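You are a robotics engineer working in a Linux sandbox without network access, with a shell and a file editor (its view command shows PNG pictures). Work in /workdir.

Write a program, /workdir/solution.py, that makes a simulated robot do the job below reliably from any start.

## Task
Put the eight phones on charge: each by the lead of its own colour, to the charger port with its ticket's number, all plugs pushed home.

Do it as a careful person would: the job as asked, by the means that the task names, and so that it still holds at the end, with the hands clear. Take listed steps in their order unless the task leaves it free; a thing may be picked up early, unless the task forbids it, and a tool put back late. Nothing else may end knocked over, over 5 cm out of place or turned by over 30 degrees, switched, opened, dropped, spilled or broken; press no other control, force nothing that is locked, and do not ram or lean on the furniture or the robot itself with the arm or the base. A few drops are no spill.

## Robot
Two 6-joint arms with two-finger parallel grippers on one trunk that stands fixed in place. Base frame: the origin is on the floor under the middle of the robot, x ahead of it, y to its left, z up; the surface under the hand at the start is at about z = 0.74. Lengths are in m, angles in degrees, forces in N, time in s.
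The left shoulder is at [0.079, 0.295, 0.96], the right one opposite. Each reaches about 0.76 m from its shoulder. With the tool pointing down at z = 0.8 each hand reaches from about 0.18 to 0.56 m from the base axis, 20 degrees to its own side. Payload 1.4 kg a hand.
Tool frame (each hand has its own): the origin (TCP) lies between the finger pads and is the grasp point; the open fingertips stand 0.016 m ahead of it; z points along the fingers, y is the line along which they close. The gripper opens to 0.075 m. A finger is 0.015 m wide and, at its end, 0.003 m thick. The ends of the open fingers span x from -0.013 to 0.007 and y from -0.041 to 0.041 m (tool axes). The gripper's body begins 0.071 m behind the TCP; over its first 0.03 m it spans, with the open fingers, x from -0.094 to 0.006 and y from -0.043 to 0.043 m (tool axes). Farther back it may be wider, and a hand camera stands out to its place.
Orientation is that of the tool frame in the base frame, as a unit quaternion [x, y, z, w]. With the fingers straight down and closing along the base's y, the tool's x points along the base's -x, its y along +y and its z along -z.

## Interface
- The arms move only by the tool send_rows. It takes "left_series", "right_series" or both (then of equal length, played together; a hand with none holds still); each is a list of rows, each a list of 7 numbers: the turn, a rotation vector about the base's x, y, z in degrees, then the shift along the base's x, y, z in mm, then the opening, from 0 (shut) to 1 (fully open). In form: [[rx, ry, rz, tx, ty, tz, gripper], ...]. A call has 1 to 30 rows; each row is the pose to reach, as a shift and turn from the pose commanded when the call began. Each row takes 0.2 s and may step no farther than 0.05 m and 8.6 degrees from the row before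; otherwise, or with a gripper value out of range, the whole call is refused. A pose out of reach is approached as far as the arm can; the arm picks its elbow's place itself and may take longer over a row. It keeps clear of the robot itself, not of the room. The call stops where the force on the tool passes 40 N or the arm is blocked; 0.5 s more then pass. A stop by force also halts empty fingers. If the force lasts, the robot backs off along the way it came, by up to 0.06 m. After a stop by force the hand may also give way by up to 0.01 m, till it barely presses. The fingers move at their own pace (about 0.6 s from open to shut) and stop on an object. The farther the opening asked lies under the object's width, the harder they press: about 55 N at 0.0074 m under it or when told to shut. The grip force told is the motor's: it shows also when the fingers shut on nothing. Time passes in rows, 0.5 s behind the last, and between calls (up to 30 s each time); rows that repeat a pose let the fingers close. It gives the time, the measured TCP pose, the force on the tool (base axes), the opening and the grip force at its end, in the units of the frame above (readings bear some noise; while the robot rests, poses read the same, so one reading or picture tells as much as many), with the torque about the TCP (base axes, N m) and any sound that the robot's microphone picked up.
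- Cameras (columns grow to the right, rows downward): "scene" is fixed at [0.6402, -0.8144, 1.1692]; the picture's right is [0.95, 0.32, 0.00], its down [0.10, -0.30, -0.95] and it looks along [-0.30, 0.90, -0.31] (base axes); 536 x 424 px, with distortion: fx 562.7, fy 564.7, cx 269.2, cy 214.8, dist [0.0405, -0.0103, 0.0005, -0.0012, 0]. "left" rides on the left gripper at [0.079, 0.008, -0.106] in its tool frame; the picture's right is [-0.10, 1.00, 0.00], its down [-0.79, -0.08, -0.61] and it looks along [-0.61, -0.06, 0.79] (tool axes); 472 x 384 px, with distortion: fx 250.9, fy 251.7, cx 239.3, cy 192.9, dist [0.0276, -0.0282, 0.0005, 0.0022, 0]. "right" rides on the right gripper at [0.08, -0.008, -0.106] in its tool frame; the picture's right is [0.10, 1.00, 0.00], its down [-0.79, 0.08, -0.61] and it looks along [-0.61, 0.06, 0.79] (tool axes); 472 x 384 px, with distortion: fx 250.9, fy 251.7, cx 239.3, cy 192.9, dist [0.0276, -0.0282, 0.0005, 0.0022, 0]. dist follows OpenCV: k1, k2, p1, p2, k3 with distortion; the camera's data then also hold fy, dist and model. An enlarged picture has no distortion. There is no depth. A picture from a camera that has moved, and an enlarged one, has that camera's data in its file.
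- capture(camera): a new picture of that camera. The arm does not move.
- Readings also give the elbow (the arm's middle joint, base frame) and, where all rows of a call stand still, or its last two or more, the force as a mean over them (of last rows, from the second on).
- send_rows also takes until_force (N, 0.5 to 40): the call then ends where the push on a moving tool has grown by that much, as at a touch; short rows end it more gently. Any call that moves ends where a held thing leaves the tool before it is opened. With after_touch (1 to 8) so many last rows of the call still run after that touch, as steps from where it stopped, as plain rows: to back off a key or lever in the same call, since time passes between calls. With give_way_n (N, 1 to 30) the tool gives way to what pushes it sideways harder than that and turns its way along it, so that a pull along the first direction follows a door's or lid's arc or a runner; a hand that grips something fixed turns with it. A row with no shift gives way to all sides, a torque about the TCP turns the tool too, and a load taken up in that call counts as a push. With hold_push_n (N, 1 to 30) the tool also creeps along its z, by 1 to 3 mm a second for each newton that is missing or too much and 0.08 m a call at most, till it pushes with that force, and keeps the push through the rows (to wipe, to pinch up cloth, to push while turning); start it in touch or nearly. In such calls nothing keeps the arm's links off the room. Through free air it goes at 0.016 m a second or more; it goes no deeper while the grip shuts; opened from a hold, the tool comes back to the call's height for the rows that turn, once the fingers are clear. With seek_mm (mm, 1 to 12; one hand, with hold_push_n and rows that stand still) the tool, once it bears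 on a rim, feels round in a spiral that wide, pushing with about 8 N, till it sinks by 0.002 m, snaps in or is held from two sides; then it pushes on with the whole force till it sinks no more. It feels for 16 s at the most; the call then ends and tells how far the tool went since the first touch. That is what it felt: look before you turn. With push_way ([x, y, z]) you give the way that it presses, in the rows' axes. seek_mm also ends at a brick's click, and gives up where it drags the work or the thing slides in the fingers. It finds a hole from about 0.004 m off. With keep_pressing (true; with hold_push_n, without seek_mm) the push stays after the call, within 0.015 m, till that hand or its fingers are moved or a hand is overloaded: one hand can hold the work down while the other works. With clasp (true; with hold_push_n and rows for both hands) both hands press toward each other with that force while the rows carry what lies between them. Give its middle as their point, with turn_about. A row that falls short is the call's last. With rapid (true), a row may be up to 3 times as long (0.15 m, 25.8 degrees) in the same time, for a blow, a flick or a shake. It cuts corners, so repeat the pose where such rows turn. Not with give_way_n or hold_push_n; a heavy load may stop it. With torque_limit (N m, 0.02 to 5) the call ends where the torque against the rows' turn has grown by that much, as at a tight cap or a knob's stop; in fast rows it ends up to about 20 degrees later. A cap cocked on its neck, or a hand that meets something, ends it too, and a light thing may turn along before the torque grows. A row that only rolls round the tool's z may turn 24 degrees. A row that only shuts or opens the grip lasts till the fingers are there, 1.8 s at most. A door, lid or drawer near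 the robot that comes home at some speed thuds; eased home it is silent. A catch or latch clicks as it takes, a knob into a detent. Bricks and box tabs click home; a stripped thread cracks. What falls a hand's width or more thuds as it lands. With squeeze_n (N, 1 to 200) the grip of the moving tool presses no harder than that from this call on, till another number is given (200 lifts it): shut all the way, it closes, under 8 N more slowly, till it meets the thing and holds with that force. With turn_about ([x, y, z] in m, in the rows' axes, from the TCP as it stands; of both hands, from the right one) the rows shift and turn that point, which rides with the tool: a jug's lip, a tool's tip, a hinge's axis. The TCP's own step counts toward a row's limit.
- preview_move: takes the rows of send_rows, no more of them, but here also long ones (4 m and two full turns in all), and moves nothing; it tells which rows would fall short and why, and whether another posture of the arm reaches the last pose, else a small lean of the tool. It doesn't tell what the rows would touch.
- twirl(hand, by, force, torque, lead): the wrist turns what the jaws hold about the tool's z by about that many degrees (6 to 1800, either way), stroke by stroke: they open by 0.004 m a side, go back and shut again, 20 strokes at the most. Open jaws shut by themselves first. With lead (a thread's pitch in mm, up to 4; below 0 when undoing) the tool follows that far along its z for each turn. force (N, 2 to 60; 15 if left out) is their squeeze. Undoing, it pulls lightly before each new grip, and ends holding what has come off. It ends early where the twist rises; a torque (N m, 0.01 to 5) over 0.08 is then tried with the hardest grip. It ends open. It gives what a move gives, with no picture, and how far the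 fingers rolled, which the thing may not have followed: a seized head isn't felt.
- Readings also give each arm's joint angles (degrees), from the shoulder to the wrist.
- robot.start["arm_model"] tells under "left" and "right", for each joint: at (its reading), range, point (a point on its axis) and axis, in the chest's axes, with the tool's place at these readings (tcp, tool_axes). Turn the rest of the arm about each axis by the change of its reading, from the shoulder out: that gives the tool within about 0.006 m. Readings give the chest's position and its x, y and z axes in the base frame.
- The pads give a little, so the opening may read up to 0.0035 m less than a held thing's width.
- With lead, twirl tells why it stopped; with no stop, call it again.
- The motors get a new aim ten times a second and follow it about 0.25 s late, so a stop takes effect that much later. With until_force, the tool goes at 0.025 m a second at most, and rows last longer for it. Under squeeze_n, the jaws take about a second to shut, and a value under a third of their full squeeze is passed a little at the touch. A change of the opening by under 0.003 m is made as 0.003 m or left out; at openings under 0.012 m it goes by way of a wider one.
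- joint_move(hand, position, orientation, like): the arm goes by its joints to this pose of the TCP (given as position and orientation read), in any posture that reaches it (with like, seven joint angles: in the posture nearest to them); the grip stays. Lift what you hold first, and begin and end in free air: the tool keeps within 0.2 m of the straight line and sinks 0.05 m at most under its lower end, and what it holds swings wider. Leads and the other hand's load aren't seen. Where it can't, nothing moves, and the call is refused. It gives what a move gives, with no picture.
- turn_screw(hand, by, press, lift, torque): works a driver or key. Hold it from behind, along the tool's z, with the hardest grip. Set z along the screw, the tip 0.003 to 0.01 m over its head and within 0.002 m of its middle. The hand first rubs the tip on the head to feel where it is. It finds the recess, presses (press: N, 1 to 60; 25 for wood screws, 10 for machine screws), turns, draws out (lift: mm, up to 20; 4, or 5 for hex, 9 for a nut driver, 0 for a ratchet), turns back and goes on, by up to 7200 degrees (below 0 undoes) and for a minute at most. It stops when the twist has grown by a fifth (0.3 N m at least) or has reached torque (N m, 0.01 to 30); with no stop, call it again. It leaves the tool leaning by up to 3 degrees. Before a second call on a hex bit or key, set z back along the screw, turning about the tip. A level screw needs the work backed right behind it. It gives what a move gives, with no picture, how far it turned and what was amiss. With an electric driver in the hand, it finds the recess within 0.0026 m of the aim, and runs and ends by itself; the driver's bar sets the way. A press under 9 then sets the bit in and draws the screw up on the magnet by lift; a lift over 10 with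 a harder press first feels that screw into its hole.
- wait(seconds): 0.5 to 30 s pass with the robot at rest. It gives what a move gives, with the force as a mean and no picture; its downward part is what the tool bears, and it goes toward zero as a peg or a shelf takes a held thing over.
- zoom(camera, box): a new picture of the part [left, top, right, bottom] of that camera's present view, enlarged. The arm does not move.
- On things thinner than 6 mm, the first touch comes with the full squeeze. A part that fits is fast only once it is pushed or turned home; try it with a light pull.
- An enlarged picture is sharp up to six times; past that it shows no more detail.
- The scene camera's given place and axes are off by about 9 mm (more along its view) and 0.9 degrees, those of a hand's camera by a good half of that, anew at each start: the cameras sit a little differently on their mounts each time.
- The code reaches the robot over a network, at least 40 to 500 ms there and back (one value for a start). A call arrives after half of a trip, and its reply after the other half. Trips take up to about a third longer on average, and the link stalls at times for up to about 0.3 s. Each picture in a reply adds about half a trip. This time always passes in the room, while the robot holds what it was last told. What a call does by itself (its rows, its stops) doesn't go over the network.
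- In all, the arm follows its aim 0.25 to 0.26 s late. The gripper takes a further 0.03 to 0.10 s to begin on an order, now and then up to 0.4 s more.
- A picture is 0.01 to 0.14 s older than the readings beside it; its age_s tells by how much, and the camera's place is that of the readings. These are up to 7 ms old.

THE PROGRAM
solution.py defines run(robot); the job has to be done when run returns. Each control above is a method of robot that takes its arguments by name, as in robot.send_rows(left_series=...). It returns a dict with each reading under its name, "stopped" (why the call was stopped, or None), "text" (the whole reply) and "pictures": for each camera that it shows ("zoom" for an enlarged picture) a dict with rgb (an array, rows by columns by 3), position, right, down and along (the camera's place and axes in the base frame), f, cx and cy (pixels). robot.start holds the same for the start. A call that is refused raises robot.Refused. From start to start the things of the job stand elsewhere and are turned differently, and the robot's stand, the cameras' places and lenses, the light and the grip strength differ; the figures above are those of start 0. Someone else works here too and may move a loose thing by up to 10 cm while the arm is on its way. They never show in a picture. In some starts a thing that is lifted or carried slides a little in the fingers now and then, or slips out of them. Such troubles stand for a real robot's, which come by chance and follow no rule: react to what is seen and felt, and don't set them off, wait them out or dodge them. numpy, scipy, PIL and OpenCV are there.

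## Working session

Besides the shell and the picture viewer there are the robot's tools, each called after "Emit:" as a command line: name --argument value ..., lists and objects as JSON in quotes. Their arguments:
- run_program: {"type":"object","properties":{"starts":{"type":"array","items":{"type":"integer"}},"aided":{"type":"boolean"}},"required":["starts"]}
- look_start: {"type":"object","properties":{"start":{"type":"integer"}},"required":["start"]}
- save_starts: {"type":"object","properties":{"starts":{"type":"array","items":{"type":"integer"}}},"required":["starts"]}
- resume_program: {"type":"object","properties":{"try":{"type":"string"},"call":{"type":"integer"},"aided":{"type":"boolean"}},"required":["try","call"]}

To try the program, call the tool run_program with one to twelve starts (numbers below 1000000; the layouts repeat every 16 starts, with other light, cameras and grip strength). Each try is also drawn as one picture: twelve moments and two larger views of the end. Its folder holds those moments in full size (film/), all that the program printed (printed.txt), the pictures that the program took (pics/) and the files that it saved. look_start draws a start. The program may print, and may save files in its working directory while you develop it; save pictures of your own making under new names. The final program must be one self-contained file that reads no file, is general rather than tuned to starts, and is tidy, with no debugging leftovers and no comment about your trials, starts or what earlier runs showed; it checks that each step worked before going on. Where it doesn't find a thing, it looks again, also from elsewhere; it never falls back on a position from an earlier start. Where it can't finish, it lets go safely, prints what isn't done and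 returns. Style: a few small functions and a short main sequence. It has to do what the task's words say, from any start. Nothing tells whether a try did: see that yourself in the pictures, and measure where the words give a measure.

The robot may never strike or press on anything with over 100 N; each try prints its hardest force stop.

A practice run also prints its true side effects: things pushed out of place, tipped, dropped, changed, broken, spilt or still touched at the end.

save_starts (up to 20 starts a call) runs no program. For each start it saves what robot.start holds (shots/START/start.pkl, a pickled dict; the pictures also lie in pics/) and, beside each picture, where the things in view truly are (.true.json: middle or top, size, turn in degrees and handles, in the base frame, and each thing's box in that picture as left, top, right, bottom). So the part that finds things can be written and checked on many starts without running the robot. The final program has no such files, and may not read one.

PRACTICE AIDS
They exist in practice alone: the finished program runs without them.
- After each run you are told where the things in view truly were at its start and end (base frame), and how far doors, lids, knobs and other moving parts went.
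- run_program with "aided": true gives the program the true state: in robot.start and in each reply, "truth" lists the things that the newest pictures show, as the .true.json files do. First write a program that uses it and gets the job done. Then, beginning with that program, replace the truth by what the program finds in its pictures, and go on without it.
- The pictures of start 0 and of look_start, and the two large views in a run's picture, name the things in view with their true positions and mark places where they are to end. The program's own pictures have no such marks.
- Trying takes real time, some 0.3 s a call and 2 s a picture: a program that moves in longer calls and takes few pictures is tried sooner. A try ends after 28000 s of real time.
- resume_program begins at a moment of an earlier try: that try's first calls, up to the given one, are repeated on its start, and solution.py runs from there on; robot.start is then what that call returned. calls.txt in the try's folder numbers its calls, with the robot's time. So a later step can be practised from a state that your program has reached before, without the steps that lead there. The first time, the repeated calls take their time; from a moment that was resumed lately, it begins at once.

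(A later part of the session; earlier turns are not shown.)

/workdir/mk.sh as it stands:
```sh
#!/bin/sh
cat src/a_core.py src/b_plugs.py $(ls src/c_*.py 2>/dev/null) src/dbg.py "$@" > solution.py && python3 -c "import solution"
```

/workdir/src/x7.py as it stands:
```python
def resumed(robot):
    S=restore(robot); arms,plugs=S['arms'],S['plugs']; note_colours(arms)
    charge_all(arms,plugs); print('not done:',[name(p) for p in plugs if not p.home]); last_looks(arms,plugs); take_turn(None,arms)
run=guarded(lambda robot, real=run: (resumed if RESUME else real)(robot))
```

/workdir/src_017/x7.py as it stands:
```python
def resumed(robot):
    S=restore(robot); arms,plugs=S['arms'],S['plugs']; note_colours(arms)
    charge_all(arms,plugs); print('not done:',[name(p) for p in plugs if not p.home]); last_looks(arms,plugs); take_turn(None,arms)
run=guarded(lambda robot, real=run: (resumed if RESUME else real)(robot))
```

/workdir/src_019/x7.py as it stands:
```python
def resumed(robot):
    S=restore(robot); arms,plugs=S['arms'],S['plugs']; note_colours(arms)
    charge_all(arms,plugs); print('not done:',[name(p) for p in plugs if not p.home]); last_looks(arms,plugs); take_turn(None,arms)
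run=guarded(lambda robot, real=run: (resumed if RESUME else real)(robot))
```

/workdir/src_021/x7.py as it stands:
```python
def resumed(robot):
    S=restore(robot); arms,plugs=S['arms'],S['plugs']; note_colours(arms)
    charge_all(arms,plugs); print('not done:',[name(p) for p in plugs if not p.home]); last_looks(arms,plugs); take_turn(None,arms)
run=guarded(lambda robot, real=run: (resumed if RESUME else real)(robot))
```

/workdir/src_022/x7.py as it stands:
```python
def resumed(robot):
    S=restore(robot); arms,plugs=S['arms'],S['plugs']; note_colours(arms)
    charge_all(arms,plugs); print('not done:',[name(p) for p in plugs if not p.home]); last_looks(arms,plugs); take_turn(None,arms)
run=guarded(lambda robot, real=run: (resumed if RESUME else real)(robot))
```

```bash
cd /workdir && sed -n 1,400p src/c_work.py
```

```text
# ---------------------------------------------------------------- getting ready

class Plug:
    """One end of a lead, and the mouth that it belongs in. Its lane is the line of the lead's port."""

    AIMS = np.array([[0, 0, 0], [0, 0, 0], [0, 0, -1], [0, 0, 0], [0, 0, 1], [0, 1, 0], [0, 0, 0], [0, -1, 0], [0, 0, -1]])

    def __init__(self, lead, shape, mouth, lane):
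        self.lead, self.shape, self.mouth, self.lane, self.twin = lead, shape, mouth, lane, None
        self.place, self.home, self.in_mouth = shape.lying(-0.1, lane, 0), False, False
        self.sight, self.from_above, self.clutter, self.under = None, None, None, set()
        self.tries, self.moves, self.drags, self.presses = 0, 0, 0, 0
        self.missed, self.bend, self.aims = False, 0.0, cycle(self.AIMS * 0.0012)

    def __str__(self):
        return f"the {'charger' if self.shape is WIDE else 'phone'} end of the lead for phone {self.lead + 1} from the left"

    @property
    def loose(self):
        return not (self.home or self.in_mouth)

    def lined_up(self, depth, up=0.0):
        """Its pose in line with its mouth, with the body's front at a depth."""
        return pose(shift=self.mouth + X * depth + Z * up)

    def middle(self, place=None):
        return carry(self.place if place is None else place, -X * self.shape.length / 2)


def take_turn(arm, arms):
    """Let go of what is held, and send the other arm out of the way."""
    for other in arms:
        other.let_go()
        if other is not arm and not other.parked:
            other.move(other.base() @ hand_pose([0.27, other.sign * 0.5, 0.97], 20 * DEG))
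        other.parked = other is not arm


def look_from(arms, tip, pitch):
    """Take a picture with shut fingers at a place, by the arm on that side."""
    arm = arms[0] if carry(inverse(arms[0].base()), tip)[1] > 0 else arms[1]
    take_turn(arm, arms)
    arm.opening = 0
    while arm.solve(hand_pose(tip, pitch)) is None and pitch < 40 * DEG:
        pitch += 2 * DEG
    arm.move(hand_pose(tip, pitch))
    return arm, arm.look()


def get_ready(arms):
    """Find the rack with both arms, read it, and list the plugs by their ports from the left."""
    for arm in arms:
        take_turn(arm, arms)
        arm.find_rack()
        for y in (0.12, 0.16, 0.08, 0.2):
            arm.move(hand_pose([-0.17, arm.sign * y, 0.07], 10 * DEG))
            if arm.find_fingers():
                break
        else:
            raise Trouble("the fingers weren't seen")
        arm.look()
    colours, ports = read_rack(arms)
    arms[0].colours = arms[1].colours = np.vstack([colours, np.ones(3)])
    plugs = []
    for lead in ports.argsort():
        port = MARKS["port"][ports[lead]]
        wide, slim = Plug(lead, WIDE, port, port[1]), Plug(lead, SLIM, MARKS["socket"][lead], port[1])
        wide.twin, slim.twin = slim, wide
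        plugs += [wide, slim]
    for y in (-0.25, -0.03, 0.19):
        arms[0].robot.tag = 'over'  #D
        survey(arms, plugs, OUTLOOKS[0], y)
    return plugs


# ---------------------------------------------------------------- finding plugs

# Where the fingertips are held to look over the table: ahead of the robot, aside from the plug, their height and lean.
OUTLOOKS = [(0.292, 0.03, 0.24, 2.5), (0.32, -0.04, 0.16, 13), (0.292, -0.13, 0.24, 2.5), (0.29, 0.13, 0.19, -3),
            (0.41, 0.03, 0.16, 8), (0.292, 0.3, 0.24, 2.5), (0.292, -0.3, 0.24, 2.5)]
CORD = 0.27
TABLE_SPOTS = grid(np.array([-0.14, 0, 0.002]), X * 0.001, Y * 0.001, 130, 400)
REST_SPOTS = TABLE_SPOTS[70:731:10, 100:211:10].reshape(-1, 3)


def plug_mask(view, masks, plug, near):
    """Where a plug's colour shows: filled in under crossing cords, and without its seated twin."""
    mask, size = masks[plug.lead], view.pixel_size(near)
    others = cv2.dilate(masks.sum(0) - mask, disc(5)).clip(0, 1)
    mask = np.maximum(mask, others * cv2.morphologyEx(mask, cv2.MORPH_CLOSE, disc(min(int(0.011 / size), 70) | 1)))
    if not plug.twin.loose:
        parts = [view.project(carry(plug.twin.place, part)) for part in (plug.twin.shape.body, plug.twin.shape.boot)]
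        mask = mask * (1 - cv2.dilate(paint(mask.shape, *parts), disc(min(int(0.002 / size), 20) + 3 | 1)))
    return mask


def note_layers(view, masks, plugs):
    """Note for some plugs which other leads lie across theirs."""
    cords, passing = {}, {}
    for plug in {plug.lead: plug for plug in plugs}.values():
        span = sum(np.linalg.norm(TABLE_SPOTS - end.middle(), axis=2) for end in (plug, plug.twin))
        cord = np.uint8((view.flatten(TABLE_SPOTS, masks[plug.lead]) > 0.5) & (span < CORD + 0.03))
        cords[plug.lead] = cv2.morphologyEx(cord, cv2.MORPH_OPEN, disc(3))
        passing[plug.lead] = bridged(cords[plug.lead])
    for plug in plugs:
        plug.under = plug.under - set(cords) | {
            lead for lead in cords if np.sum(cords[lead] * passing[plug.lead]) > np.sum(cords[plug.lead] * passing[lead]) + 8}


def survey(arms, plugs, outlook, y):
    """Look over the table, and note where the loose plugs lie. Gives the arm, its picture and the masks."""
    ahead, aside, height, pitch = outlook
    distance, y = -arms[0].base()[0, 3], np.clip(y + aside, -0.33, 0.33)
    arm, _ = look_from(arms, [ahead - distance, y, height], (pitch + 100 * (distance - 0.468)) * DEG)
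    view = arm.zoom([ahead - distance + 0.03, y, 0], height / 0.14)
    mat = view.project(REST_SPOTS[None])
    arm.colours[-1] = np.median(view.sample(mat)[view.holds(mat, 1)], axis=0) / arm.white
    masks = colour_masks(view, arm.white, arm.colours)
    near = [plug for plug in plugs if plug.loose and abs(plug.middle()[1] - y) < 0.18]
    for plug in {plug.lead: plug for plug in near}.values():
        ends = {end.shape: end for end in (plug, plug.twin) if end.loose}
        for score, shape, place in likely_plugs(view, plug_mask(view, masks, plug, plug.middle()), list(ends))[::-1]:
            if score > 0.62:
                ends[shape].place = place
    note_layers(view, masks, near)
    return arm, view, masks


def note_clutter(view, masks, plug):
    """Note how full the table is, leaving out what would move with a plug."""
    layers = np.array([view.flatten(TABLE_SPOTS, mask) for mask in masks])
    layers[plug.lead] *= np.linalg.norm(TABLE_SPOTS - carry(plug.place, -X * 0.04), axis=2) > 0.06
    if plug.twin.loose:
        layers[plug.lead] += np.linalg.norm(TABLE_SPOTS - plug.twin.middle(), axis=2) < 0.011
    plug.clutter = cv2.blur(np.maximum(layers.max(0), 0.1 * ~view.holds(view.project(TABLE_SPOTS))), (45, 33))


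def see_closely(arm, plug, near, yaws, earlier=()):
    """From an enlarged picture: a loose plug's pose, the share of its outline seen, the sight, and whether
    it is crowded. If it doesn't lie flat, an earlier sight from elsewhere tells how it stands."""
    shape, middle = plug.shape, plug.middle(near)
    view = arm.zoom(middle, min(np.linalg.norm(arm.camera()[:3, 3] - middle) / 0.046, 5))
    masks, eye = colour_masks(view, arm.white, arm.colours), view.place[:3, 3]
    sight = view, plug_mask(view, masks, plug, middle)
    _, start = best_match(*sight, shape, eye + (middle - eye) * (eye[2] - 0.0045) / (eye[2] - middle[2]), yaws)
    place, share = fit_lying(sight, shape, start)
    if share < (0.85 if np.linalg.norm(plug.middle(place) - middle) < 0.006 else 0.95):
        sights = [*earlier, sight]
        starts = [place, near] + (raised_poses(sights, shape, middle) if earlier else [])
        raised, fuller = best_fit(sights, shape, starts, np.r_[[12 * DEG] * 3, 0.006, 0.005, 0.005])
        flat = fit_plug(sights, shape, place, np.r_[[DEG] * 3, [0.0005] * 3])[1]
        if fuller > max(flat + 0.08, 0.6) and plug.middle(raised)[2] > 0.003:
            place, share = raised, fuller
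    beside = [carry(place, grid(np.array([-0.017, side * (shape.width / 2 + 0.006), -0.002]), X * 0.0005, Y * 0.0005, 16, 8))
              for side in (-1, 1)]
    note_plug(plug, place); say('  see', arm.robot.tag, round(share, 2), sixv(gap(np.eye(4), place)), 'moved', mm(plug.middle(place) - middle))  #D
    return place, share, sight, max(view.flatten(spots, masks.sum(0)).mean() for spots in beside) > 0.1


def search(arms, plug, plugs):
    """Look over the table for a plug, first where it is thought to lie. Doubtful finds are enlarged."""
    guess, best = plug.middle(), 0.0
    for outlook in OUTLOOKS:
        arms[0].robot.tag = 'table'  #D
        arm, view, masks = survey(arms, plugs, outlook, guess[1])
        mask = plug_mask(view, masks, plug, guess)
        found = likely_plugs(view, mask, [end.shape for end in (plug, plug.twin) if end.loose])
        for score, _, place in [find for find in found if find[1] is plug.shape][:3]:
            note_plug(plug, place); say(' search', round(float(score), 2), sixv(gap(np.eye(4), place))); arm.robot.tag = 'check'  #D
            sight = view, mask
            if score < 0.8 or plug.tries:
                place, score, sight, _ = see_closely(arm, plug, place, ALL_ROUND)
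            if score > best:
                best, chosen, plug.place, plug.sight, plug.from_above = score, place, place, sight, (view, masks)
                note_clutter(view, masks, plug)
            if best > 0.6:
                return
    if best < 0.4:
        plug.place = plug.shape.lying(-0.1, plug.lane, 0)
        raise Trouble("it wasn't found")
    plug.place = chosen


def see_held(arm, plug, grasped):
    """Find how a plug sits in the hand, and check that it still sits well."""
    tool = arm.true_pose()
    view = arm.zoom(carry(tool @ grasped, -X * 0.008), 5)
    sights = [(view, plug_mask(view, colour_masks(view, arm.white, arm.colours), plug, tool[:3, 3]))]
    doubt = np.r_[DEG, 5 * DEG, 0.7 * DEG, 0.003, 0.0005, 0.0015]
    place, share = fit_plug(sights, plug.shape, tool @ grasped, doubt, tool)
    if share < 0.7:
        slips = [pose(shift=X * slide) for slide in (-0.006, 0.006)] + [pose(Y * tilt, -Z * tilt * 0.015) for tilt in (-0.25, 0.25)]
        place, share = best_fit(sights, plug.shape, [tool @ grasped @ slip for slip in slips] + [place], doubt, tool)
    note_plug(plug, place); say('  held', round(share, 2), sixv(gap(tool @ grasped, place)), 'tip', mm(carry(inverse(place) @ tool, TIP)))  #D
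    held = inverse(tool) @ place
    if share < 0.45 or arm.reading("width") < 0.008 or not fits(plug, held):
        raise Trouble("it sits badly in the fingers")
    return held


def see_seated(view, masks, plug):
    """Note whether a plug is home, or sits badly in its mouth, or isn't there."""
    mask = plug_mask(view, masks, plug, plug.mouth)
    starts = [plug.lined_up(-0.001), plug.lined_up(-0.005)] + [plug.lined_up(-0.002) @ pose(Z * yaw * DEG) for yaw in (-12, 12)]
    fits = [fit_plug([(view, mask)], plug.shape, start, np.r_[DEG, DEG, 4 * DEG, 0.003, 0.001, 0.0002]) for start in starts]
    place, share = max(fits, key=lambda fit: fit[1] + 0.1 * (fit is fits[0]))
    body = paint(mask.shape, view.project(carry(place, plug.shape.body))) > 0
    there = mask[body].mean() > 0.35 and np.maximum(mask, masks.sum(0))[body].mean() > 0.7
    # A taut cord may draw a latched plug a little aside, so one that was pressed again gets more slack.
    straight = place[0, 3] - plug.mouth[0] > -0.0016 - 0.0007 * plug.presses and abs(heading(place)) < (7 + 8 * plug.presses) * DEG
    plug.home = there and (straight if share > 0.6 else plug.home)
    plug.in_mouth = there and not plug.home
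    note_plug(plug, place); say(' inspect', NAMES[plug.lead], 'W' if plug.shape is WIDE else 's', round(share, 2), 'home' if plug.home else 'LOOSE' if there else 'MISSING', sixv(gap(plug.lined_up(0), place)))  #D
    if there:
        plug.place = place


def inspect(arms, plugs):
    """Look at the mouths of some plugs from above."""
    for slot in range(0, 8, 2):
        near = [plug for plug in plugs if abs(plug.mouth[1] - ROW[slot] + 0.055) < SPACING]
        if near:
            arms[0].robot.tag = 'inspect'  #D
            arm, _ = look_from(arms, [-0.035, ROW[slot] - 0.055, 0.13], 15 * DEG)
        for plug in near:
            view = arm.zoom(plug.middle(plug.lined_up(0)), 4.5)
            see_seated(view, colour_masks(view, arm.white, arm.colours), plug)


# ---------------------------------------------------------------- the order of work

def shuts_in(plug, other, y, margin=0.0):
    """Whether a plug's cord, once it is home, would fence in another plug that lies at y near the rack.

    From a port the cord runs straight out; to a phone it hangs in a loop that swings past the socket."""
    if plug.shape is SLIM:
        along = (y - plug.lane) * np.sign(plug.mouth[1] - plug.lane)
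        return (other is not plug.twin) & (along > -0.015 - margin) & (along < abs(plug.mouth[1] - plug.lane) + 0.035 + margin)
    if other is plug.twin:
        return np.abs(y - plug.lane) < 0.028 + margin
    return (y - plug.lane) * np.sign(other.lane - plug.lane) < 0.022 + margin


def fenced_in(plug, plugs):
    """The plugs that this one would fence in, of leads that are still loose at both ends."""
    return [other for other in plugs if other is not plug and other.loose and other.twin.loose
            and shuts_in(plug, other, other.middle()[1])]


def to_clear(plug, plugs):
    """The plugs to draw back from the rack before this one goes home."""
    return [other for other in fenced_in(plug, plugs) if plug.loose and other.middle()[0] > -0.095 and other.moves < 2]


def burden(plug, plugs):
    """How much speaks against putting a plug home now."""
    others = [other for other in plugs if other.lead != plug.lead and not other.home]
    covered, in_way = any(other.lead in plug.under for other in others), len(to_clear(plug, others))
    if plug.shape is WIDE:
        crosses = any(other.twin.home and (other.lane - plug.lane) * (other.lane - plug.middle()[1]) < 0 for other in others)
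        hindrance = 0.1 + 0.5 * (len(fenced_in(plug, others)) + in_way) + 1.5 * (covered + crosses)
    else:
        ports = sum(other.shape is WIDE and shuts_in(plug, other, other.lane, 0.025) for other in others)
        beneath = sum(other.twin.home and shuts_in(plug, other, other.middle()[1]) for other in others)
        above = sum(other.shape is SLIM and shuts_in(other, plug, plug.middle()[1]) for other in others)
        hindrance = 0.9 + 5 * ports + 4 * covered + in_way + 0.1 * (beneath - above) + 0.01 * plug.lane
    return plug.loose * hindrance + 0.3 * plug.tries


def next_step(plugs):
    """The plug to take next, and the one to put home: the same, unless the first is in its way."""
    due = [plug for plug in plugs if not plug.home and plug.tries < 16 and (plug.shape is WIDE or plug.twin.home)]
    if not due:
        return None, None
    goal = min(due, key=lambda plug: burden(plug, plugs))
    PLAN[:] = [name(goal), round(float(burden(goal, plugs)), 1)]  #D
    return (to_clear(goal, plugs) + [goal])[0], goal


# ---------------------------------------------------------------- taking and laying a plug

# A grip: how far the fingers lean forward, how far the hand is turned against the plug, and where the pads
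# are from the middle of its body. Only the first three forward grips can plug it in; the others serve to
# lay it where it can be taken so.
Grip = namedtuple("Grip", "pitch turn behind aside", defaults=(0.0, 0.0, 0.0))
FORWARD = [Grip(pitch * DEG, behind=behind) for pitch, behind in ((30, 0.0015), (21, 0.0025), (12, 0.004), (0, 0.0))]
SKEWED = [grip._replace(turn=turn * DEG) for turn in (18, -18, 33, -33) for grip in FORWARD[2:]]
BACKWARD = [Grip(pitch * DEG, np.pi) for pitch in (0, 15, 30)]


def by_cord(grip):
    return np.hypot(grip.behind, grip.aside) > 0.02


def footing(place):
    """An upright frame on the table under the middle of a plug."""
    return pose(Z * heading(place), carry(place, -X * WIDE.length / 2) * [1, 1, 0])


def grip_pose(place, grip, height):
    """The hand over a plug, with its fingertips at a height."""
    return footing(place) @ pose(Z * grip.turn, [-grip.behind, grip.aside, height]) @ hand_pose(-X * 0.0045, grip.pitch)


def underside(plug):
    return max(plug.middle()[2] - np.abs(plug.place[2, 1:3]) @ [plug.shape.width, plug.shape.height] / 2, 0.0)


def reaches(arm, place, grip):
    """Whether an arm can take or lay a plug there, with its camera off the rack and off the robot."""
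    if abs(wrapped(heading(place) + grip.turn)) > (105 if grip.pitch > 19 * DEG else 155) * DEG:
        return False
    joints = arm.solve(grip_pose(place, grip, 0))
    return (joints is not None and (arm.chain(joints)[0] @ arm.mount)[0, 3] > 0.2
            and arm.solve(grip_pose(place, grip, 0.1)) is not None)


def plugging_grips(arm, plug):
    """The grips in which an arm can put a plug home. Now and then only the best one will do."""
    return [grip for grip in FORWARD[:1 if plug.tries % 4 == 3 else 3]
            if arm.solve(grip_pose(plug.lined_up(0.005), grip, plug.mouth[2])) is not None]


def opening_for(plug, grip, crowded):
    return 0.016 if by_cord(grip) else plug.shape.width + (0.007 if crowded else 0.012) + 0.018 * abs(np.sin(grip.turn))


def in_the_way(tool, opening, plugs):
    """How many points of the rack and of seated plugs lie where the open fingers would be."""
    edges = [np.array([x, 0, z]) + np.outer(np.arange(-66, 67), Y * 0.005) for x, z in ((0, 0.038), (0.044, 0.064))]
    seated = [carry(plug.place, np.vstack([plug.shape.body, plug.shape.boot])) for plug in plugs if plug.home]
    ahead, aside, up = (TIP - carry(inverse(tool), np.vstack(edges + seated))).T
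    front = np.interp(up, [0, 0.043, 0.065], [0.01, 0.043, 0.09])
    return np.sum((up > -0.002) & (ahead > -0.002) & (ahead < front) & (np.abs(aside) < opening / 2 + 0.005 + 0.12 * up))


def room(plug, points, others):
    """How far some points on the table are from the other leads of some plugs, be they lying or hanging."""
    view, masks = plug.from_above
    size = view.pixel_size(plug.middle())
    busy = np.uint8(masks[[other.lead for other in others if other.lead != plug.lead]].max(0, initial=0) > 0.5)
    for end in (plug, plug.twin):
        tongue, boot = view.project(carry(end.place, np.outer([0.003, -0.025], X))).astype(int)
        cv2.line(busy, tongue, boot, 0, int((end.shape.width + 0.004) / size))
    free = size * cv2.distanceTransform(1 - cv2.morphologyEx(busy, cv2.MORPH_OPEN, disc(3)), cv2.DIST_L2, 3)
    return view.flatten(np.reshape(points, (1, -1, 3)) + np.outer([0, 0.02], Z)[:, None], np.minimum(free, 1)).min(0)


def cord_grips(plug):
    """Grips along a plug's cord, which is followed from the boot on in the picture from above."""
    view, masks = plug.from_above
    mask = cv2.GaussianBlur(masks[plug.lead], (0, 0), 1.5)
    point, turn, grips = np.array([-0.022, 0, 0.002]), 0.0, []
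    for _ in range(9):
        turns = turn + np.linspace(-0.6, 0.6, 25)
        rays = point - np.c_[np.cos(turns), np.sin(turns), 0 * turns][:, None] * np.arange(2, 17, 2)[:, None] * 0.001
        seen = view.flatten(carry(footing(plug.place), rays), mask)
        best = (seen.mean(1) - 0.1 * np.abs(turns - turn)).argmax()
        if seen[best].mean() < 0.2:
            break
        point, turn = rays[best, 3], turns[best]
        if seen[best, 3] > 0.4:
            grips.append(Grip(0.0, turn, -point[0], point[1]))
    return grips


def drawback(arm, plug, grip, plugs):
    """How much speaks against a grip. Among the cords of seated plugs, which would be pulled out if
    they were caught, a plug is first drawn into the open by its own cord."""
    seated = [other for other in plugs if not other.loose]
    tool = grip_pose(plug.place, grip, 0.0 if by_cord(grip) else underside(plug))
    blocked = in_the_way(tool, opening_for(plug, grip, True), plugs)
    if by_cord(grip):
        pads, ahead = carry(footing(plug.place) @ pose(Z * grip.turn, [-grip.behind, grip.aside, 0]), np.outer([0, 0.008], X))
        lacking = max(0.023 - room(plug, ahead, seated)[0], 0) + max(0.012 - room(plug, pads, plugs)[0], 0)
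        return blocked + 0.18 + abs(grip.behind) + 20 * lacking
    hemmed = plug.missed or (plug.drags < 2 and room(plug, plug.middle(), seated)[0] < 0.016)
    return blocked + 0.4 * hemmed + 0.1 * (grip._replace(turn=0.0) not in plugging_grips(arm, plug) or grip in BACKWARD)


def choose_grip(arms, plug, goal, plugs):
    """The best arm and grip to take a plug as it lies. Steeper fingers suit one that stands on its nose,
    and reach farther back with one that is to be drawn away."""
    side = carry(inverse(arms[0].base()), (plug.place[:3, 3] + plug.mouth) / 2)[1]
    arms = sorted(arms, key=lambda arm: (not plugging_grips(arm, plug), -arm.sign * side))
    if plug.in_mouth:
        return arms[0], FORWARD[0]
    wanted = 33 * DEG + np.arcsin(plug.place[2, 0]) if plug is goal else 11 * DEG
    grips = sorted(FORWARD, key=lambda grip: abs(grip.pitch - wanted))
    grips += [grip for grip in SKEWED if abs(wrapped(heading(plug.place) + grip.turn)) < abs(heading(plug.place))]
    grips += BACKWARD + cord_grips(plug) * (plug.drags < 3)
    options = [(arm, grip) for grip, arm in product(grips, arms) if reaches(arm, plug.place, grip)]
    if not options:
        raise Trouble("it lies out of reach")
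    return min(options, key=lambda option: drawback(option[0], plug, option[1], plugs))


def refresh(arm, plug):
```

```bash
cd /workdir && sed -n 400,743p src/c_work.py
```

```text
def refresh(arm, plug):
    """See from close by how a loose plug lies now. Gives its pose, the share seen and whether it is crowded."""
    arm.look()
    if plug.in_mouth:
        return plug.place, 1.0, True
    yaws = heading(plug.place) + np.r_[-20:21:5, 170:191:10] * DEG
    place, share, _, crowded = see_closely(arm, plug, plug.place, yaws, [plug.sight])
    return place, share, crowded


def approach(arms, plug, goal, plugs):
    """Hover over a plug with shut fingers, and once more if it turns out to need another grip."""
    arm, grip = choose_grip(arms, plug, goal, plugs)
    for again in (True, False):
        say(' grip', arm.side, round(grip.pitch / DEG), round(grip.turn / DEG), round(grip.behind * 1000), 'room', plug.loose and mm(room(plug, plug.middle(), [p for p in plugs if not p.loose])[0].item()))  #D
        if plug is not goal and resting_place(arm, arms, plug, grip, goal, plugs) is None:
            plug.moves += 1
            raise Trouble("there is no room for it")
        take_turn(arm, arms)
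        arm.opening = 0
        arm.move(*[grip_pose(plug.place, grip, height) for height in (0.1, plug.middle()[2] + 0.0255)])
        if by_cord(grip):
            return arm, grip, False
        arm.robot.tag = 'hover'  #D
        place, share, crowded = refresh(arm, plug)
        if share < 0.38:
            raise Trouble("it has moved")
        plug.place = place
        better = choose_grip(arms, plug, goal, plugs)
        if not again or better == (arm, grip):
            return arm, grip, crowded
        arm, grip = better


def shut_on(arm, plug, grip, height):
    """Shut the fingers round a plug at a height, and give its pose in the hand. Skewed fingers turn it their way."""
    arm.move(grip_pose(plug.place, grip, height), speed=0.008, rest=2)
    say('  down', sixv(gap(grip_pose(plug.place, grip, height), arm.true_pose())), mm(height))  #D
    arm.set_opening(0)
    say('  width', arm.reading("width"), arm.reading("grip_force"))  #D
    held = inverse(arm.true_pose()) @ plug.place
    return pose(Y * np.arctan2(-held[2, 0], held[0, 0]), held[:3, 3] * [1, 0, 1])


def grasp_cord(arm, plug, grip):
    arm.move(grip_pose(plug.place, grip, 0.012), speed=0.012)
    arm.set_opening(opening_for(plug, grip, False))
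    arm.robot.tag = 'cord'  #D
    arm.look()
    shut_on(arm, plug, grip, -0.0005)
    if not 0.0005 < arm.reading("width") < 0.009:
        raise Trouble("its cord was missed")


def snagged(arm, plug, held):
    """Whether a cord of another hue shows across a plug that was just taken."""
    place = arm.true_pose() @ held
    view = arm.zoom(plug.middle(place), 5)
    size, own = view.pixel_size(place[:3, 3]), chroma(arm.colours[plug.lead])
    tint = chroma(cv2.GaussianBlur(view.rgb, (0, 0), 1.5) / arm.white)
    foreign = np.linalg.norm(tint - np.clip(tint @ own / (own @ own), 0, 1.5)[..., None] * own, axis=2) > 0.3
    inside = paint(foreign.shape, *[view.project(carry(place, part)) for part in (plug.shape.body, plug.shape.boot)])
    area = cv2.morphologyEx(inside * foreign, cv2.MORPH_OPEN, disc(int(0.002 / size) | 1)).sum() * size ** 2
    note_plug(plug, place); say('  snag', round(area * 1e6))  #D
    return area > 12e-6


def grasp(arm, plug, grip, crowded, plugs):
    """Take a plug, and nothing with it, and give its pose in the hand.

    The fingers come down shut and open just over it, so that cords in the air are kept out from between them."""
    def over():
        return grip_pose(plug.place, grip, carry(plug.place, plug.shape.body)[:, 2].max() + 0.004)
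    tight = in_the_way(grip_pose(plug.place, grip, underside(plug)), opening_for(plug, grip, False), plugs) > 0
    crowded = tight or crowded != (plug.tries % 3 == 2)
    arm.move(over(), speed=0.012)
    arm.set_opening(opening_for(plug, grip, crowded))
    arm.robot.tag = 'low'  #D
    place, share, _ = refresh(arm, plug)
    if share > 0.6 and place[:3, 0] @ plug.place[:3, 0] > 0 and np.linalg.norm(gap(plug.place, place)[3:]) > 0.002:
        plug.place = place
        arm.move(over(), speed=0.008)
    height = underside(plug) + (0.0035 if crowded and plug.loose else 0.0008)
    held = shut_on(arm, plug, grip, height)
    if arm.reading("width") < 0.0004 and plug.loose and height > 0.002:
        arm.set_opening(opening_for(plug, grip, False))
        held = shut_on(arm, plug, grip, 0.0008)
    arm.robot.tag = 'snag'  #D
    if arm.reading("width") < 0.0066 or (plug.loose and plug.tries < 9 and snagged(arm, plug, held)):
        raise Trouble("it wasn't taken cleanly")
    return held


def holds(arm, width):
    return abs(arm.reading("width") + 0.0013 - width) < 0.0014


def fits(plug, held):
    """Whether a plug can go in as it is held, with the fingers clear of the rack and the hand of the table."""
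    return (7 * DEG < np.arcsin(held[2, 0]) < 47 * DEG and -0.028 < carry(inverse(held), TIP)[0] < -0.0125
            and not in_the_way(plug.lined_up(-0.002) @ inverse(held), plug.shape.width, []))


def unfit_spots(plug, goal, plugs):
    """How much speaks against each spot: too far for a plug or its cord, across a seated lead, or in the goal's way."""
    start, (x, y, _) = plug.middle(), REST_SPOTS.T
    unfit = 10 * np.maximum(np.linalg.norm(REST_SPOTS - start, axis=1) - 0.1, 0)
    unfit += plug.twin.home * (np.linalg.norm(REST_SPOTS - plug.twin.mouth, axis=1) > 0.23)
    for other in plugs:
        if other.lead != plug.lead and other.shape is WIDE and other.home and other.twin.loose:
            unfit += 0.5 * ((y - other.lane) * np.sign(start[1] - other.lane) < 0.015)
        if plug is not goal and other is not plug and other.lead == goal.lead and other.loose:
            unfit += shuts_in(other, plug, y, 0.012) & (x > -0.105)
    return unfit


def resting_costs(arm, plug, grip, yaw, bend, pitch):
    """What it takes to lay a plug at each spot, turned to a yaw by a bend. Cheap spots are empty, near,
    easy on its cord, and far enough ahead for the fingers now, and for fingers with a lean later on."""
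    start = plug.middle()
    paths = start[:2] + (REST_SPOTS[:, None, :2] - start[:2]) * np.array([[0.35], [0.7], [1], [1]]) - TABLE_SPOTS[0, 0, :2]
    clutter = cv2.remap(plug.clutter, np.float32(paths * 1000), None, cv2.INTER_LINEAR).mean(1)
    arc = 0.1 * np.array([np.sinc(bend / np.pi) - 1, np.sin(bend / 2) * np.sinc(bend / np.pi / 2), 0])
    easy = carry(pose(Z * heading(plug.place), plug.place[:3, 3]), arc - X * (0.038 + 0.03 * by_cord(grip))) + carry(pose(Z * yaw), X * 0.025)
    cameras = [carry(grip_pose(pose(Z * yaw) @ pose(shift=X * 0.013), each, 0), arm.mount[:3, 3]) for each in (grip, Grip(pitch))]
    cramped = carry(inverse(arm.base()), REST_SPOTS)[:, 0] + min(camera[0] for camera in cameras) < 0.207
    opened = 20 * DEG * np.sign(start[1] - plug.twin.middle()[1])
    # Held from the front, a plug can't be turned all the way, and its cord will turn it back a little.
    turned = (0.03 + 0.3 * (grip in BACKWARD)) * abs(yaw - opened * (grip not in BACKWARD))
    ahead, aside, _ = carry(inverse(footing(plug.place)), REST_SPOTS).T
    pushed = 5 * np.maximum(ahead + np.abs(aside), 0) * by_cord(grip)
    return (clutter + np.linalg.norm((REST_SPOTS - easy)[:, :2], axis=1) + cramped + pushed
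            + turned + 0.015 * bend ** 2 + 0.1 * (bend * plug.bend > 1))


def resting_place(arm, arms, plug, grip, goal, plugs):
    """The best pose to lay a plug down in, and the turn to it. The goal must be easy to take from there;
    any other plug is turned only a little, and has None unless it can be got out of the goal's way."""
    unfit, options = unfit_spots(plug, goal, plugs), []
    hemmed = 10 * np.maximum(0.034 - room(plug, REST_SPOTS, [other for other in plugs if not other.loose]), 0)
    later = [(other, each) for other in arms for each in plugging_grips(other, plug)]
    pitch = min([each.pitch for _, each in later], default=0.0) if plug is goal else 0.0
    for yaw in [heading(plug.place)] + list(np.arange(-90, 91, 15) * DEG) * (not by_cord(grip)):
        bend = wrapped(yaw + grip.turn) - wrapped(heading(plug.place) + grip.turn)
        costs = unfit + hemmed + resting_costs(arm, plug, grip, yaw, bend, pitch)
        options += [(costs[n], plug.shape.lying(*REST_SPOTS[n, :2], yaw) @ pose(shift=X * plug.shape.length / 2), bend)
                    for n in costs.argsort()[np.arange(11) ** 2] if plug is goal or (unfit[n] < 0.2 and abs(bend) < 30 * DEG)]
    for _, place, bend in sorted(options, key=lambda option: option[0]):
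        if (not in_the_way(grip_pose(place, grip, 0), 0.03, plugs) and reaches(arm, place, grip)
                and (plug is not goal or by_cord(grip) or any(reaches(other, place, each) for other, each in later))):
            return place, bend
    return None


def tipped_over(arm, plug, place, grip):
    """The hand rolled so far that a plug held on its edge falls flat, with the wrist clear of the rack."""
    for roll in 43 * DEG * (-1) ** (plug.tries + plug.moves) * np.array([1, -1]):
        tool = shifted(place @ pose(X * roll) @ inverse(place) @ grip_pose(place, grip, 0.002), Z * 0.006)
        if carry(tool, -Z * 0.25)[0] < -0.08 and arm.solve(tool) is not None:
            return [tool]
    return []


def put_down(arm, arms, plug, grip, goal, plugs):
    """Move a held plug to a free spot. It is kept low, so that its cord can't wind round another."""
    place, bend = resting_place(arm, arms, plug, grip, goal, plugs) or (plug.place, 0.0)
    tool = arm.true_pose()
    tip = carry(tool, TIP)
    height = max(tip[2] + 0.002, 0.011 * (not by_cord(grip)))
    over = grip_pose(place, grip, height)
    way = [hand_pose(np.r_[tip[:2] + (carry(over, TIP) - tip)[:2] * part, height], grip.pitch,
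                     hand_yaw(tool) + (hand_yaw(over) - hand_yaw(tool)) * part) for part in (0.15, 0.5, 1)]
    last = tipped_over(arm, plug, place, grip) if not by_cord(grip) and holds(arm, plug.shape.height) else []
    say(' putdown', sixv(gap(np.eye(4), place)), len(last))  #D
    arm.move(*way, *(last or [grip_pose(place, grip, 0.002)]), speed=0.012, rest=2)
    plug.place, plug.bend = place, bend


# ---------------------------------------------------------------- plugging in

STIFFNESS = np.array([250, 370, 350, 17, 13, 10])  # Of the joints, in N m per radian.


def bring(arm, plug, held):
    """Carry a held plug over the other leads to the front of its mouth. The ports lie too low to pass
    over loops, so the way to them leads along their lanes."""
    start, far = arm.true_pose() @ held, -plug.shape.tongue - 0.035
    clear = shifted(start, start[:3, 0] * -0.012 + Z * 0.008)
    lane = plug.lined_up(np.clip(clear[0, 3], -0.1, far) if plug.shape is WIDE else far, 0.03)
    way = [clear, shifted(clear, Z * (lane[2, 3] - clear[2, 3])), lane, plug.lined_up(far, 0.02), plug.lined_up(far)]
    tools = [place @ inverse(held) for place in way]
    arm.move(*[tool for tool in tools[:-1] if arm.solve(tool) is not None], tools[-1], speed=0.018)


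def line_up(arm, plug, held, aside):
    """Bring the tongue right in front of its mouth, looking on the way."""
    arm.robot.tag = 'near'  #D
    for depth in (-0.012, -0.003):
        arm.move(shifted(plug.lined_up(depth - plug.shape.tongue), aside) @ inverse(held), speed=0.01)
        arm.look()
        say('  near', sixv(gap(plug.lined_up(0), arm.true_pose() @ held)))  #D


def lean(arm, aim, place, held, force):
    """Hold a plug at a place and push it along with a force, by bending the soft joints that much.

    Gives the pose now commanded, which the next call takes as its aim."""
    joints = arm.reach(place @ inverse(held))
    tool, axes, points = arm.chain(joints)
    front = tool @ held
    goal = arm.chain(joints + (np.cross(front[:3, 3] - points, front[:3, 0] * force) * axes).sum(1) / STIFFNESS)[0]
    arm.play([aim] + line(aim, goal, 0.008, 2 * DEG) + [goal] * 2)
    return goal


def push(arm, plug, held, aside):
    """Push ever harder till the plug snaps home, and ease off again. Gives whether it is home.

    One that was seen all but home was latched already, so no snap is to be heard from it."""
    aim, seen_at = arm.chain(arm.joints)[0], plug.place[0, 3] - plug.mouth[0] if plug.in_mouth else -1.0
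    arm.heard.discard("snap")
    try:
        for force in (0, 2, 5, 9, 13, 17, 20, 22, 24, 26):
            depth = max(np.interp(force, [0, 6, 20], [-plug.shape.tongue - 0.001, -0.0065, -0.003]), seen_at)
            aim = lean(arm, aim, shifted(plug.lined_up(depth), aside), held, force)
            miss, felt = (arm.true_pose() @ held)[:3, 3] - plug.mouth, arm.base()[:3, :3] @ arm.reading("mean force")
            say('  push', force, mm(miss), felt.round(1).tolist(), "snap" in arm.heard)  #D
            if "snap" in arm.heard or (np.abs(miss) > [0.02, 0.006, 0.009]).any():
                break
            aside = aside + felt * [0, 0.0005, 0.0002] * (force > 2)
    except Trouble:
        aim = arm.chain(arm.joints)[0]
    plug.presses = (plug.presses + 1) * ("snap" not in arm.heard and seen_at > -0.003)
    plug.home = "snap" in arm.heard or plug.presses > 0
    plug.in_mouth, plug.place = not plug.home, plug.lined_up(0 if plug.home else -0.005)
    lean(arm, aim, plug.place, held, 0)
    return plug.home


def insert(arm, plug, grasped):
    """Put a held plug home. If it misses, draw back and try again, with the aim varied a little."""
    held = grasped
    if plug.loose:
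        arm.robot.tag = 'shut'  #D
        bring(arm, plug, see_held(arm, plug, grasped))
    for _ in range(3):
        aside = next(plug.aims) * plug.loose
        if plug.loose:
            arm.robot.tag = 'far'  #D
            arm.look()
            held = see_held(arm, plug, grasped)
            line_up(arm, plug, held, aside)
        if push(arm, plug, held, aside):
            return
        arm.move(plug.lined_up(-plug.shape.tongue - 0.03) @ inverse(held), speed=0.008, rest=3)
        say('  pulled', mm((arm.true_pose() @ held)[:3, 3] - plug.mouth), arm.reading('force'))  #D
        plug.in_mouth = False


def handle(arms, plug, goal, plugs):
    """Take a plug and put it home. If it isn't to go in, or won't as it is held, lay it down anew."""
    arm, grip, crowded = approach(arms, plug, goal, plugs)
    plug.missed, plug.drags = not by_cord(grip), (plug.drags + 1) * by_cord(grip)
    if by_cord(grip):
        grasp_cord(arm, plug, grip)
        put_down(arm, arms, plug, grip, goal, plugs)
        return
    held = grasp(arm, plug, grip, crowded, plugs)
    plug.missed = False
    if grip in SKEWED:
        plug.place, grip = arm.true_pose() @ held, grip._replace(turn=0.0)
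    try:
        if (plug is goal and holds(arm, plug.shape.width) and fits(plug, held) and (plug.tries % 4 < 3 or grip == FORWARD[0])
                and arm.solve(plug.lined_up(0.005) @ inverse(held)) is not None):
            insert(arm, plug, held)
    finally:
        if plug.loose and arm.reading("width") > 0.005:
            put_down(arm, arms, plug, grip, goal, plugs)


def work_through(arms, plugs):
    """Put plugs home till all are, or till one is heard to pop out. Each step is planned anew
    after a look at the plug that it would take."""
    looked_at = []
    while not any("pop" in arm.heard for arm in arms):
        plug, goal = next_step(plugs)
        if plug is None:
            return
        try:
            if plug not in looked_at:
                looked_at.append(plug)
                if len(looked_at) == 1: checkpoint(arms[0].robot, 'next', plugs=plugs)  #D
                say('PLUG', NAMES[plug.lead], 'wide' if plug.shape is WIDE else 'slim', plug.tries, 't', arms[0].robot.t, plug is not goal, *PLAN)  #D
                if plug.in_mouth:
                    inspect(arms, [plug])
                if plug.loose:
                    search(arms, plug, plugs)
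                continue
            if plug is not looked_at[-1]: say('BACK', name(plug), plug is not goal)  #D
            handle(arms, plug, goal, plugs)
        except Trouble:
            say(' TROUBLE', sys.exc_info()[1])  #D
            pass
        looked_at = []
        plug.moves += plug is not goal
        plug.tries += plug is goal and not plug.home
        for other in plugs:
            other.moves *= not plug.home


def retry(step, *arguments):
    """Do a step, and begin it anew if it doesn't work."""
    for _ in range(2):
        with suppress(Trouble):
            return step(*arguments)
    return step(*arguments)


def charge_all(arms, plugs):
    """Put all plugs home, look them over, and redo any that aren't."""
    for _ in range(12):
        work_through(arms, plugs)
        for arm in arms:
            arm.heard.clear()
        retry(inspect, arms, [plug for plug in plugs if not plug.loose])
        if next_step(plugs)[0] is None:
            return


def run(robot):
    arms = [Arm(robot, side) for side in ("left", "right")]
    robot.arms = arms  #D
    try:
        plugs = retry(get_ready, arms)
        note_colours(arms)  #D
        charge_all(arms, plugs)
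        for plug in plugs:
            if not plug.home:
                print(f"Not done: {plug} isn't home.")
        last_looks(arms, plugs)  #D
    except Trouble as trouble:
        print(f"Not done: the work had to stop ({trouble}).")
    with suppress(Trouble):
        retry(take_turn, None, arms)
```

```bash
cd /workdir && cat summ.py off.py ed.py t11.py; ls runs | tail -20; nproc
```

```text
import sys,re
full='-f' in sys.argv
for r in [a for a in sys.argv[1:] if a!='-f']:
    print('##',r); cur=[]; out=[]; ins=[]; push=None
    def flush():
        global cur
        if cur: out.append(' '.join(cur))
        cur=[]
    for l in open(f'runs/{r}/notes.txt'):
        w=l.split()
        if not w: continue
        if w[0]!='push' and push: cur.append(push); push=None
        if w[0]!='inspect' and ins and w[0][0]!='[': flush(); out.append('INSPECT '+' '.join(ins)); ins=[]
        if w[0]=='==': ck=w[2]
        elif w[0]=='PLUG':
            nm=w[1][:3]+w[2][0].upper()
            if len(w)>6: nm=(f'{nm}>{w[7]}' if w[6]=='True' else nm)+(f':{w[8]}' if float(w[8])>0.15 else '')
            flush(); cur=[f'[{ck}]',nm]
        elif w[0]=='search': cur.append('S'+w[1][1:])
        elif w[0]=='see':
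            mv=eval(l[l.index('moved')+6:]); d=(mv[0]**2+mv[1]**2)**.5
            cur.append(w[1][0].upper()+w[2].lstrip('0')+(f'~{d:.0f}' if d>(2 if w[1]=='low' else 5) else '')+(f'^{mv[2]:.0f}' if abs(mv[2])>2 else ''))
        elif w[0]=='grip': cur+= [] if w[2:5] in(['30','0','0.019'],['30','0','2']) else ['G'+'/'.join(w[2:5])+('r'+w[6].split('.')[0] if len(w)>6 and int(w[4])>10 else '')]
        elif w[0]=='snag': cur+=['SNAG'+w[1]]*(int(w[1])>5)
        elif w[0]=='width': cur.append('w'+str(round(float(w[1])*1000,1)))
        elif w[0]=='held': cur.append('h'+w[1].lstrip('0'))
        elif w[0]=='push': push='P'+w[1]+('!' if w[-1]=='True' else l[l.index('['):l.index(']')+1].replace(' ',''))
        elif w[0]=='inspect':
            v=re.findall(r'\[.*?\]',l); a,b=eval(v[0]),eval(v[1])
            ins.append(f"{b[0]}" if w[4]=='home' and float(w[3])>0.5 else f"<{w[1][:3]}{w[2]} {w[4]} {w[3]} d{b[0]} y{a[2]}>")
        elif w[0]=='down':
            b=eval(re.findall(r'\[.*?\]',l)[1])
            if max(map(abs,b))>2.5: cur.append('dn'+str(b).replace(' ',''))
        elif w[0] in('near','pulled'): pass
        elif w[0]=='putdown': v=re.findall(r'\[.*?\]',l); b=eval(v[1]); cur.append(f'PUT({b[0]:.0f},{b[1]:.0f},{eval(v[0])[2]:.0f},r{w[-1]})')
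        elif 'out of reach, approached' in l: cur.append(w[0]+'short')
        else: cur.append('<'+re.sub(r'TROUBLE |\(\w+ hand\)|; the comm.*','',l.strip())[:80]+'>')
    if push: cur.append(push)
    flush()
    if ins: out.append('INSPECT '+' '.join(ins))
    plain=re.compile(r'^\[\d+\] [\w:.]+( S[.\d]+)( C[.\d]+)? H[.\d]+(~\d+)? L[.\d]+(~\d)? w[.\d]+ h[.\d]+ h[.\d]+ P\d+!$')
    line=''
    for c in out:
        if not full and plain.match(c): line+=' '+c.split()[1]
        elif not full and re.match(r'^\[\d+\] \S+ S[.\d]+$',c): line+=' ('+c.split()[1]+')'
        elif not full and 'COVERED' in c and len(c.split())==4: line+=' '+c.split()[1]+'<'+c.split()[3][:3]
        else:
            print((line+' ' if line else '')+c); line=''
    if line: print(line)
import pickle,sys,numpy as np,cv2
exec(open('src/a_core.py').read()); exec(open('src/b_plugs.py').read()); exec(open('src/c_work.py').read()); exec(open('src/dbg.py').read())
class R: pass
def load(run):
    L=pickle.load(open(f'runs/{run}/log.pkl','rb'))
    for p in L: p['rgb']=cv2.imdecode(p['rgb'],1)
    return L
def fake(s):
    r=R(); r.start=pickle.load(open(f'shots/{s%16}/start.pkl','rb')); return r
def pnp(v):
    for reach,kinds in ((0.015,['label']),(0.005,MARKS),(0.002,MARKS),(0.002,MARKS)):
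        m=[(p,find_mark(v,k,p,reach)) for k in kinds for p in MARKS[k]]
        m=[(p,x) for p,x in m if x is not None]
        if len(m)<2: continue
        P,U=map(np.array,zip(*m)); T0=v.place
        s,c=refine(np.zeros(6),np.diag([.05,.05,.05,.02,.02,.02])**2,lambda s:(v.project(P,T0@pose(s[:3],s[3:]))-U).ravel()/0.2)
        v.place=T0@pose(s[:3],s[3:])
    return (P,U,c) if len(m)>=2 else None
def colours_of(L):
    c=[p for p in L if p['tag']=='colours'][0]; return c['colours'],c['white']
def draw(im,v,shape,P,col=(0,255,255),sc=1):
    for part in (shape.body,shape.boot):
        h=cv2.convexHull(np.round(((v.project(carry(P,part))+.5)*sc-.5)*16).astype(np.int32)); cv2.polylines(im,[h],True,col,1,cv2.LINE_AA,4)
def bgr(p,sc=1): return cv2.resize(p['rgb'][...,::-1].copy(),None,fx=sc,fy=sc,interpolation=cv2.INTER_CUBIC)
def sheet(ims,cols,out='v/a.png'):
    H=max(i.shape[0] for i in ims);W=max(i.shape[1] for i in ims)
    ims=[cv2.copyMakeBorder(i,0,H-i.shape[0],0,W-i.shape[1],0) for i in ims]
    while len(ims)%cols: ims.append(ims[0]*0)
    cv2.imwrite(out,np.vstack([np.hstack(ims[i:i+cols]) for i in range(0,len(ims),cols)]))
def show(run,tags,cols=4,crop=None,sc=1,sel=slice(None)):
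    ims=[]
    for p in load(run):
        if p['tag'] in tags and ('lead' in p or p['side']=='scene'):
            im=bgr(p)
            if 'lead' in p: draw(im,View(p,p['place']),WIDE if p['wide'] else SLIM,p['plug']); im=im[::-1,::-1].copy()
            if crop: im=im[crop[1]:crop[3],crop[0]:crop[2]].copy()
            if sc!=1: im=cv2.resize(im,None,fx=sc,fy=sc,interpolation=cv2.INTER_AREA if sc<1 else cv2.INTER_CUBIC)
            cv2.putText(im,f"{p['n']} {p['tag']}",(3,12),0,.45,(0,255,255)); ims.append(im)
    sheet(ims[sel],cols)
def tables(runs,sel=slice(None),tag='table',cols=4,sc=1,crop=(0,130,472,384),only=None):
    ims=[]
    for r in runs:
        P=[p for p in load(r) if p['tag']==tag and 'n' in p and (only is None or only(p))][sel]
        for p in P:
            im=bgr(p,sc)
            if 'lead' in p: draw(im,View(p,p['place']),WIDE if p['wide'] else SLIM,p['plug'],(255,255,0),sc)
            im=im[::-1,::-1][int(crop[1]*sc):int(crop[3]*sc),int(crop[0]*sc):int(crop[2]*sc)].copy()
            cv2.putText(im,f"{r[:3]}/{r[9:]} {p['n']} {NAMES[p['lead']] if 'lead' in p else ''}",(3,12),0,.45,(0,255,255)); ims.append(im)
    sheet(ims,cols)
def pics(items,cols=5,sc=0.8,crop=None):
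    ims=[];cache={}
    for r,ns in items:
        L=cache.setdefault(r,load(r))
        for p in L:
            if p.get('n') in ns:
                im=bgr(p,sc)
                if 'lead' in p: draw(im,View(p,p['place']),WIDE if p['wide'] else SLIM,p['plug'],(255,255,0),sc)
                if p['side']!='scene': im=im[::-1,::-1].copy()
                if crop: im=im[int(crop[1]*sc):int(crop[3]*sc),int(crop[0]*sc):int(crop[2]*sc)].copy()
                cv2.putText(im,f"{r[:3]}/{r[9:]} {p['n']} {p['tag']}",(3,12),0,.45,(0,255,255)); ims.append(im)
    sheet(ims,cols)
def zooms(r,tags,lo,hi): return [p['n'] for p in load(r) if p['tag'] in tags and p.get('box') and lo<=p['n']<hi]
def topdown(r,lo=0,hi=9999,cols=4,step=1,half=230,ns=None,sc=1):
    ims=[];last=-99
    for p in load(r):
        if p['tag'] in('table','over','end') and not p.get('box') and lo<=p['n']<hi and (p['n']>last+6 or p['tag']!='table') and (ns is None or p['n'] in ns):
            last=p['n']; v=View(p,p['place']); g=grid(np.array([-0.085,v.place[1,3],0.003]),-Y*0.001/sc,-X*0.001/sc,int(half*sc),int(110*sc))
            im=v.flatten(g)[...,::-1]; im=(im*min(255/np.percentile(im,99),2)).clip(0,255).astype(np.uint8).copy()
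            cv2.putText(im,f"{r[9:]} {p['n']} y{v.place[1,3]*1000:.0f}",(3,im.shape[0]-5),0,.45,(0,255,255)); ims.append(im)
    sheet(ims[::step],cols)
def tabs(r,lo=0,hi=9999,cols=4,sc=0.75,step=1,tags=('table','over','end')):
    ns=[p['n'] for p in load(r) if p['tag'] in tags and (p.get('box') or p['tag']=='end') and lo<=p['n']<hi][::step]
    pics([(r,ns)],cols=cols,sc=sc)
def sub(path, old, new):
    s=open(path).read(); assert s.count(old)==1,(path,old,s.count(old)); open(path,'w').write(s.replace(old,new))
def fn(path, name, new, cls=False):
    """replace a top-level function by new text"""
    import re
    s=open(path).read(); m=re.search(r'^(def|class) '+name+r'\b.*?(?=^\n\n\S|\Z)',s,re.S|re.M); assert m,name
    open(path,'w').write(s[:m.start()]+new.strip('\n')+'\n'+s[m.end():])
A,B,C='src/a_core.py','src/b_plugs.py','src/c_work.py'
# exercise handle() on logged pictures with a mock arm
from off import *
from t import mkplugs
import off,time,re
ims=[]
for r in sys.argv[1:]:
  L=load(r); C,W=colours_of(L); rb=fake(int(r[9:])); rb.t=0; arms=[Arm(rb,s) for s in ('left','right')]; plugs=mkplugs()
  for a in arms:
    a.state=[p for p in L if p['side']==a.side][-1]['state']; a.white=W[a.side]; a.colours=C
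  LOG.append({})
  def move(self,*goals,speed=0,rest=0):
    for g in goals: self.joints=self.reach(g)
  Arm.move=move; Arm.set_opening=lambda s,w:setattr(s,'opening',w); Arm.let_go=lambda s:None; Arm.look=lambda s:None
  Arm.reading=lambda s,n: np.array(0.002 if s.robot.tag=='cord' else cur.shape.width-0.0013)
  off.see_held=lambda a,p,g:g; Arm.zoom=lambda s,*k: vs
  def push(a,p,h,s): p.home=True; say('pushed'); return True
  off.push=push
  homes={}; H=set(); 
  for l in open(f'runs/{r}/notes.txt'):
    w=l.split()
    if not w: continue
    if w[0]=='==': homes[int(w[2])]=set(H)
    if w[0]=='PLUG': c=w[1][:3]+w[2][0].upper()
    if w[0]=='BACK': c=w[1]
    if w[0]=='push' and w[-1]=='True': H.add(c)
  survs={}; out=[]; seen=set()
  for p in L:
    if p['tag']=='table' and 'lead' in p: survs[p['lead'],p['wide']]=p
    if p['tag']=='hover' and p.get('box') and 'lead' in p and (p['lead'],p['wide']) in survs and p['n']<720:
        s=survs[p['lead'],p['wide']]
        if s['n'] in seen: continue
        seen.add(s['n']); vs=View(s,s['place']); ms=colour_masks(vs,W[s['side']],C)
        cur=[q for q in plugs if q.lead==p['lead'] and (q.shape is WIDE)==p['wide']][0]
        H=homes[max(k for k in homes if k<p['n'])]
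        for q in plugs:
            q.home=name(q) in H and q is not cur; q.drags=0; q.missed=False
            if q.home: q.place=q.lined_up(0)
        if cur.twin.loose:
            f=[f for f in likely_plugs(vs,ms[cur.lead],[WIDE,SLIM]) if f[1] is cur.twin.shape]
            if f: cur.twin.place=f[0][2]
        P0=cur.place=p['plug']; cur.from_above=(vs,ms); note_clutter(vs,ms,cur); G=cord_grips(cur)
        off.see_closely=lambda a,pl,near,yaws,earlier=():(near,0.9,None,False)
        NOTES.clear(); t=time.time(); rb.tag=''
        try: handle(arms,cur,cur,plugs)
        except Trouble as e: say('T',e)
        g=[n for n in NOTES if n.split()[0]=='grip'][-1].split()
        if g[2:5]!=['30','0','2'] or 'pushed' not in NOTES:
            out.append(f"{s['n']}{name(cur)} {'/'.join(g[2:5])} r{g[-1]}"+('!' if 'pushed' in NOTES else '')+''.join(n for n in NOTES if n[0]=='T'))
            if int(g[4])>10 or float(g[-1])<22:
                im=bgr(s); draw(im,vs,cur.shape,P0,(255,255,0)); draw(im,vs,cur.shape,cur.place,(255,0,255))
                for q in G: cv2.circle(im,vs.project(carry(footing(P0),[-q.behind,q.aside,0.002])).astype(int),5 if round(q.behind*1000)==int(g[4]) else 1,(255,255,255),1)
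                im=im[::-1,::-1][:300,60:412].copy(); cv2.putText(im,f"{r[9:]} {s['n']} r{g[-1]}",(3,290),0,.45,(0,255,255)); ims.append(cv2.resize(im,None,fx=.77,fy=.77,interpolation=cv2.INTER_AREA))
  print(r,' | '.join(out))
sheet(ims[:28],7)
019_start51
019_start54
019_start55
019_start57
020_start58
020_start64
020_start65
020_start67
020_start70
020_start71
020_start72
020_start73
021_start58
021_start64
021_start65
021_start67
021_start70
021_start71
021_start72
021_start73
2
```

```bash
cd /workdir && ./mk.sh src/x7.py
```

```text
(no output)
```

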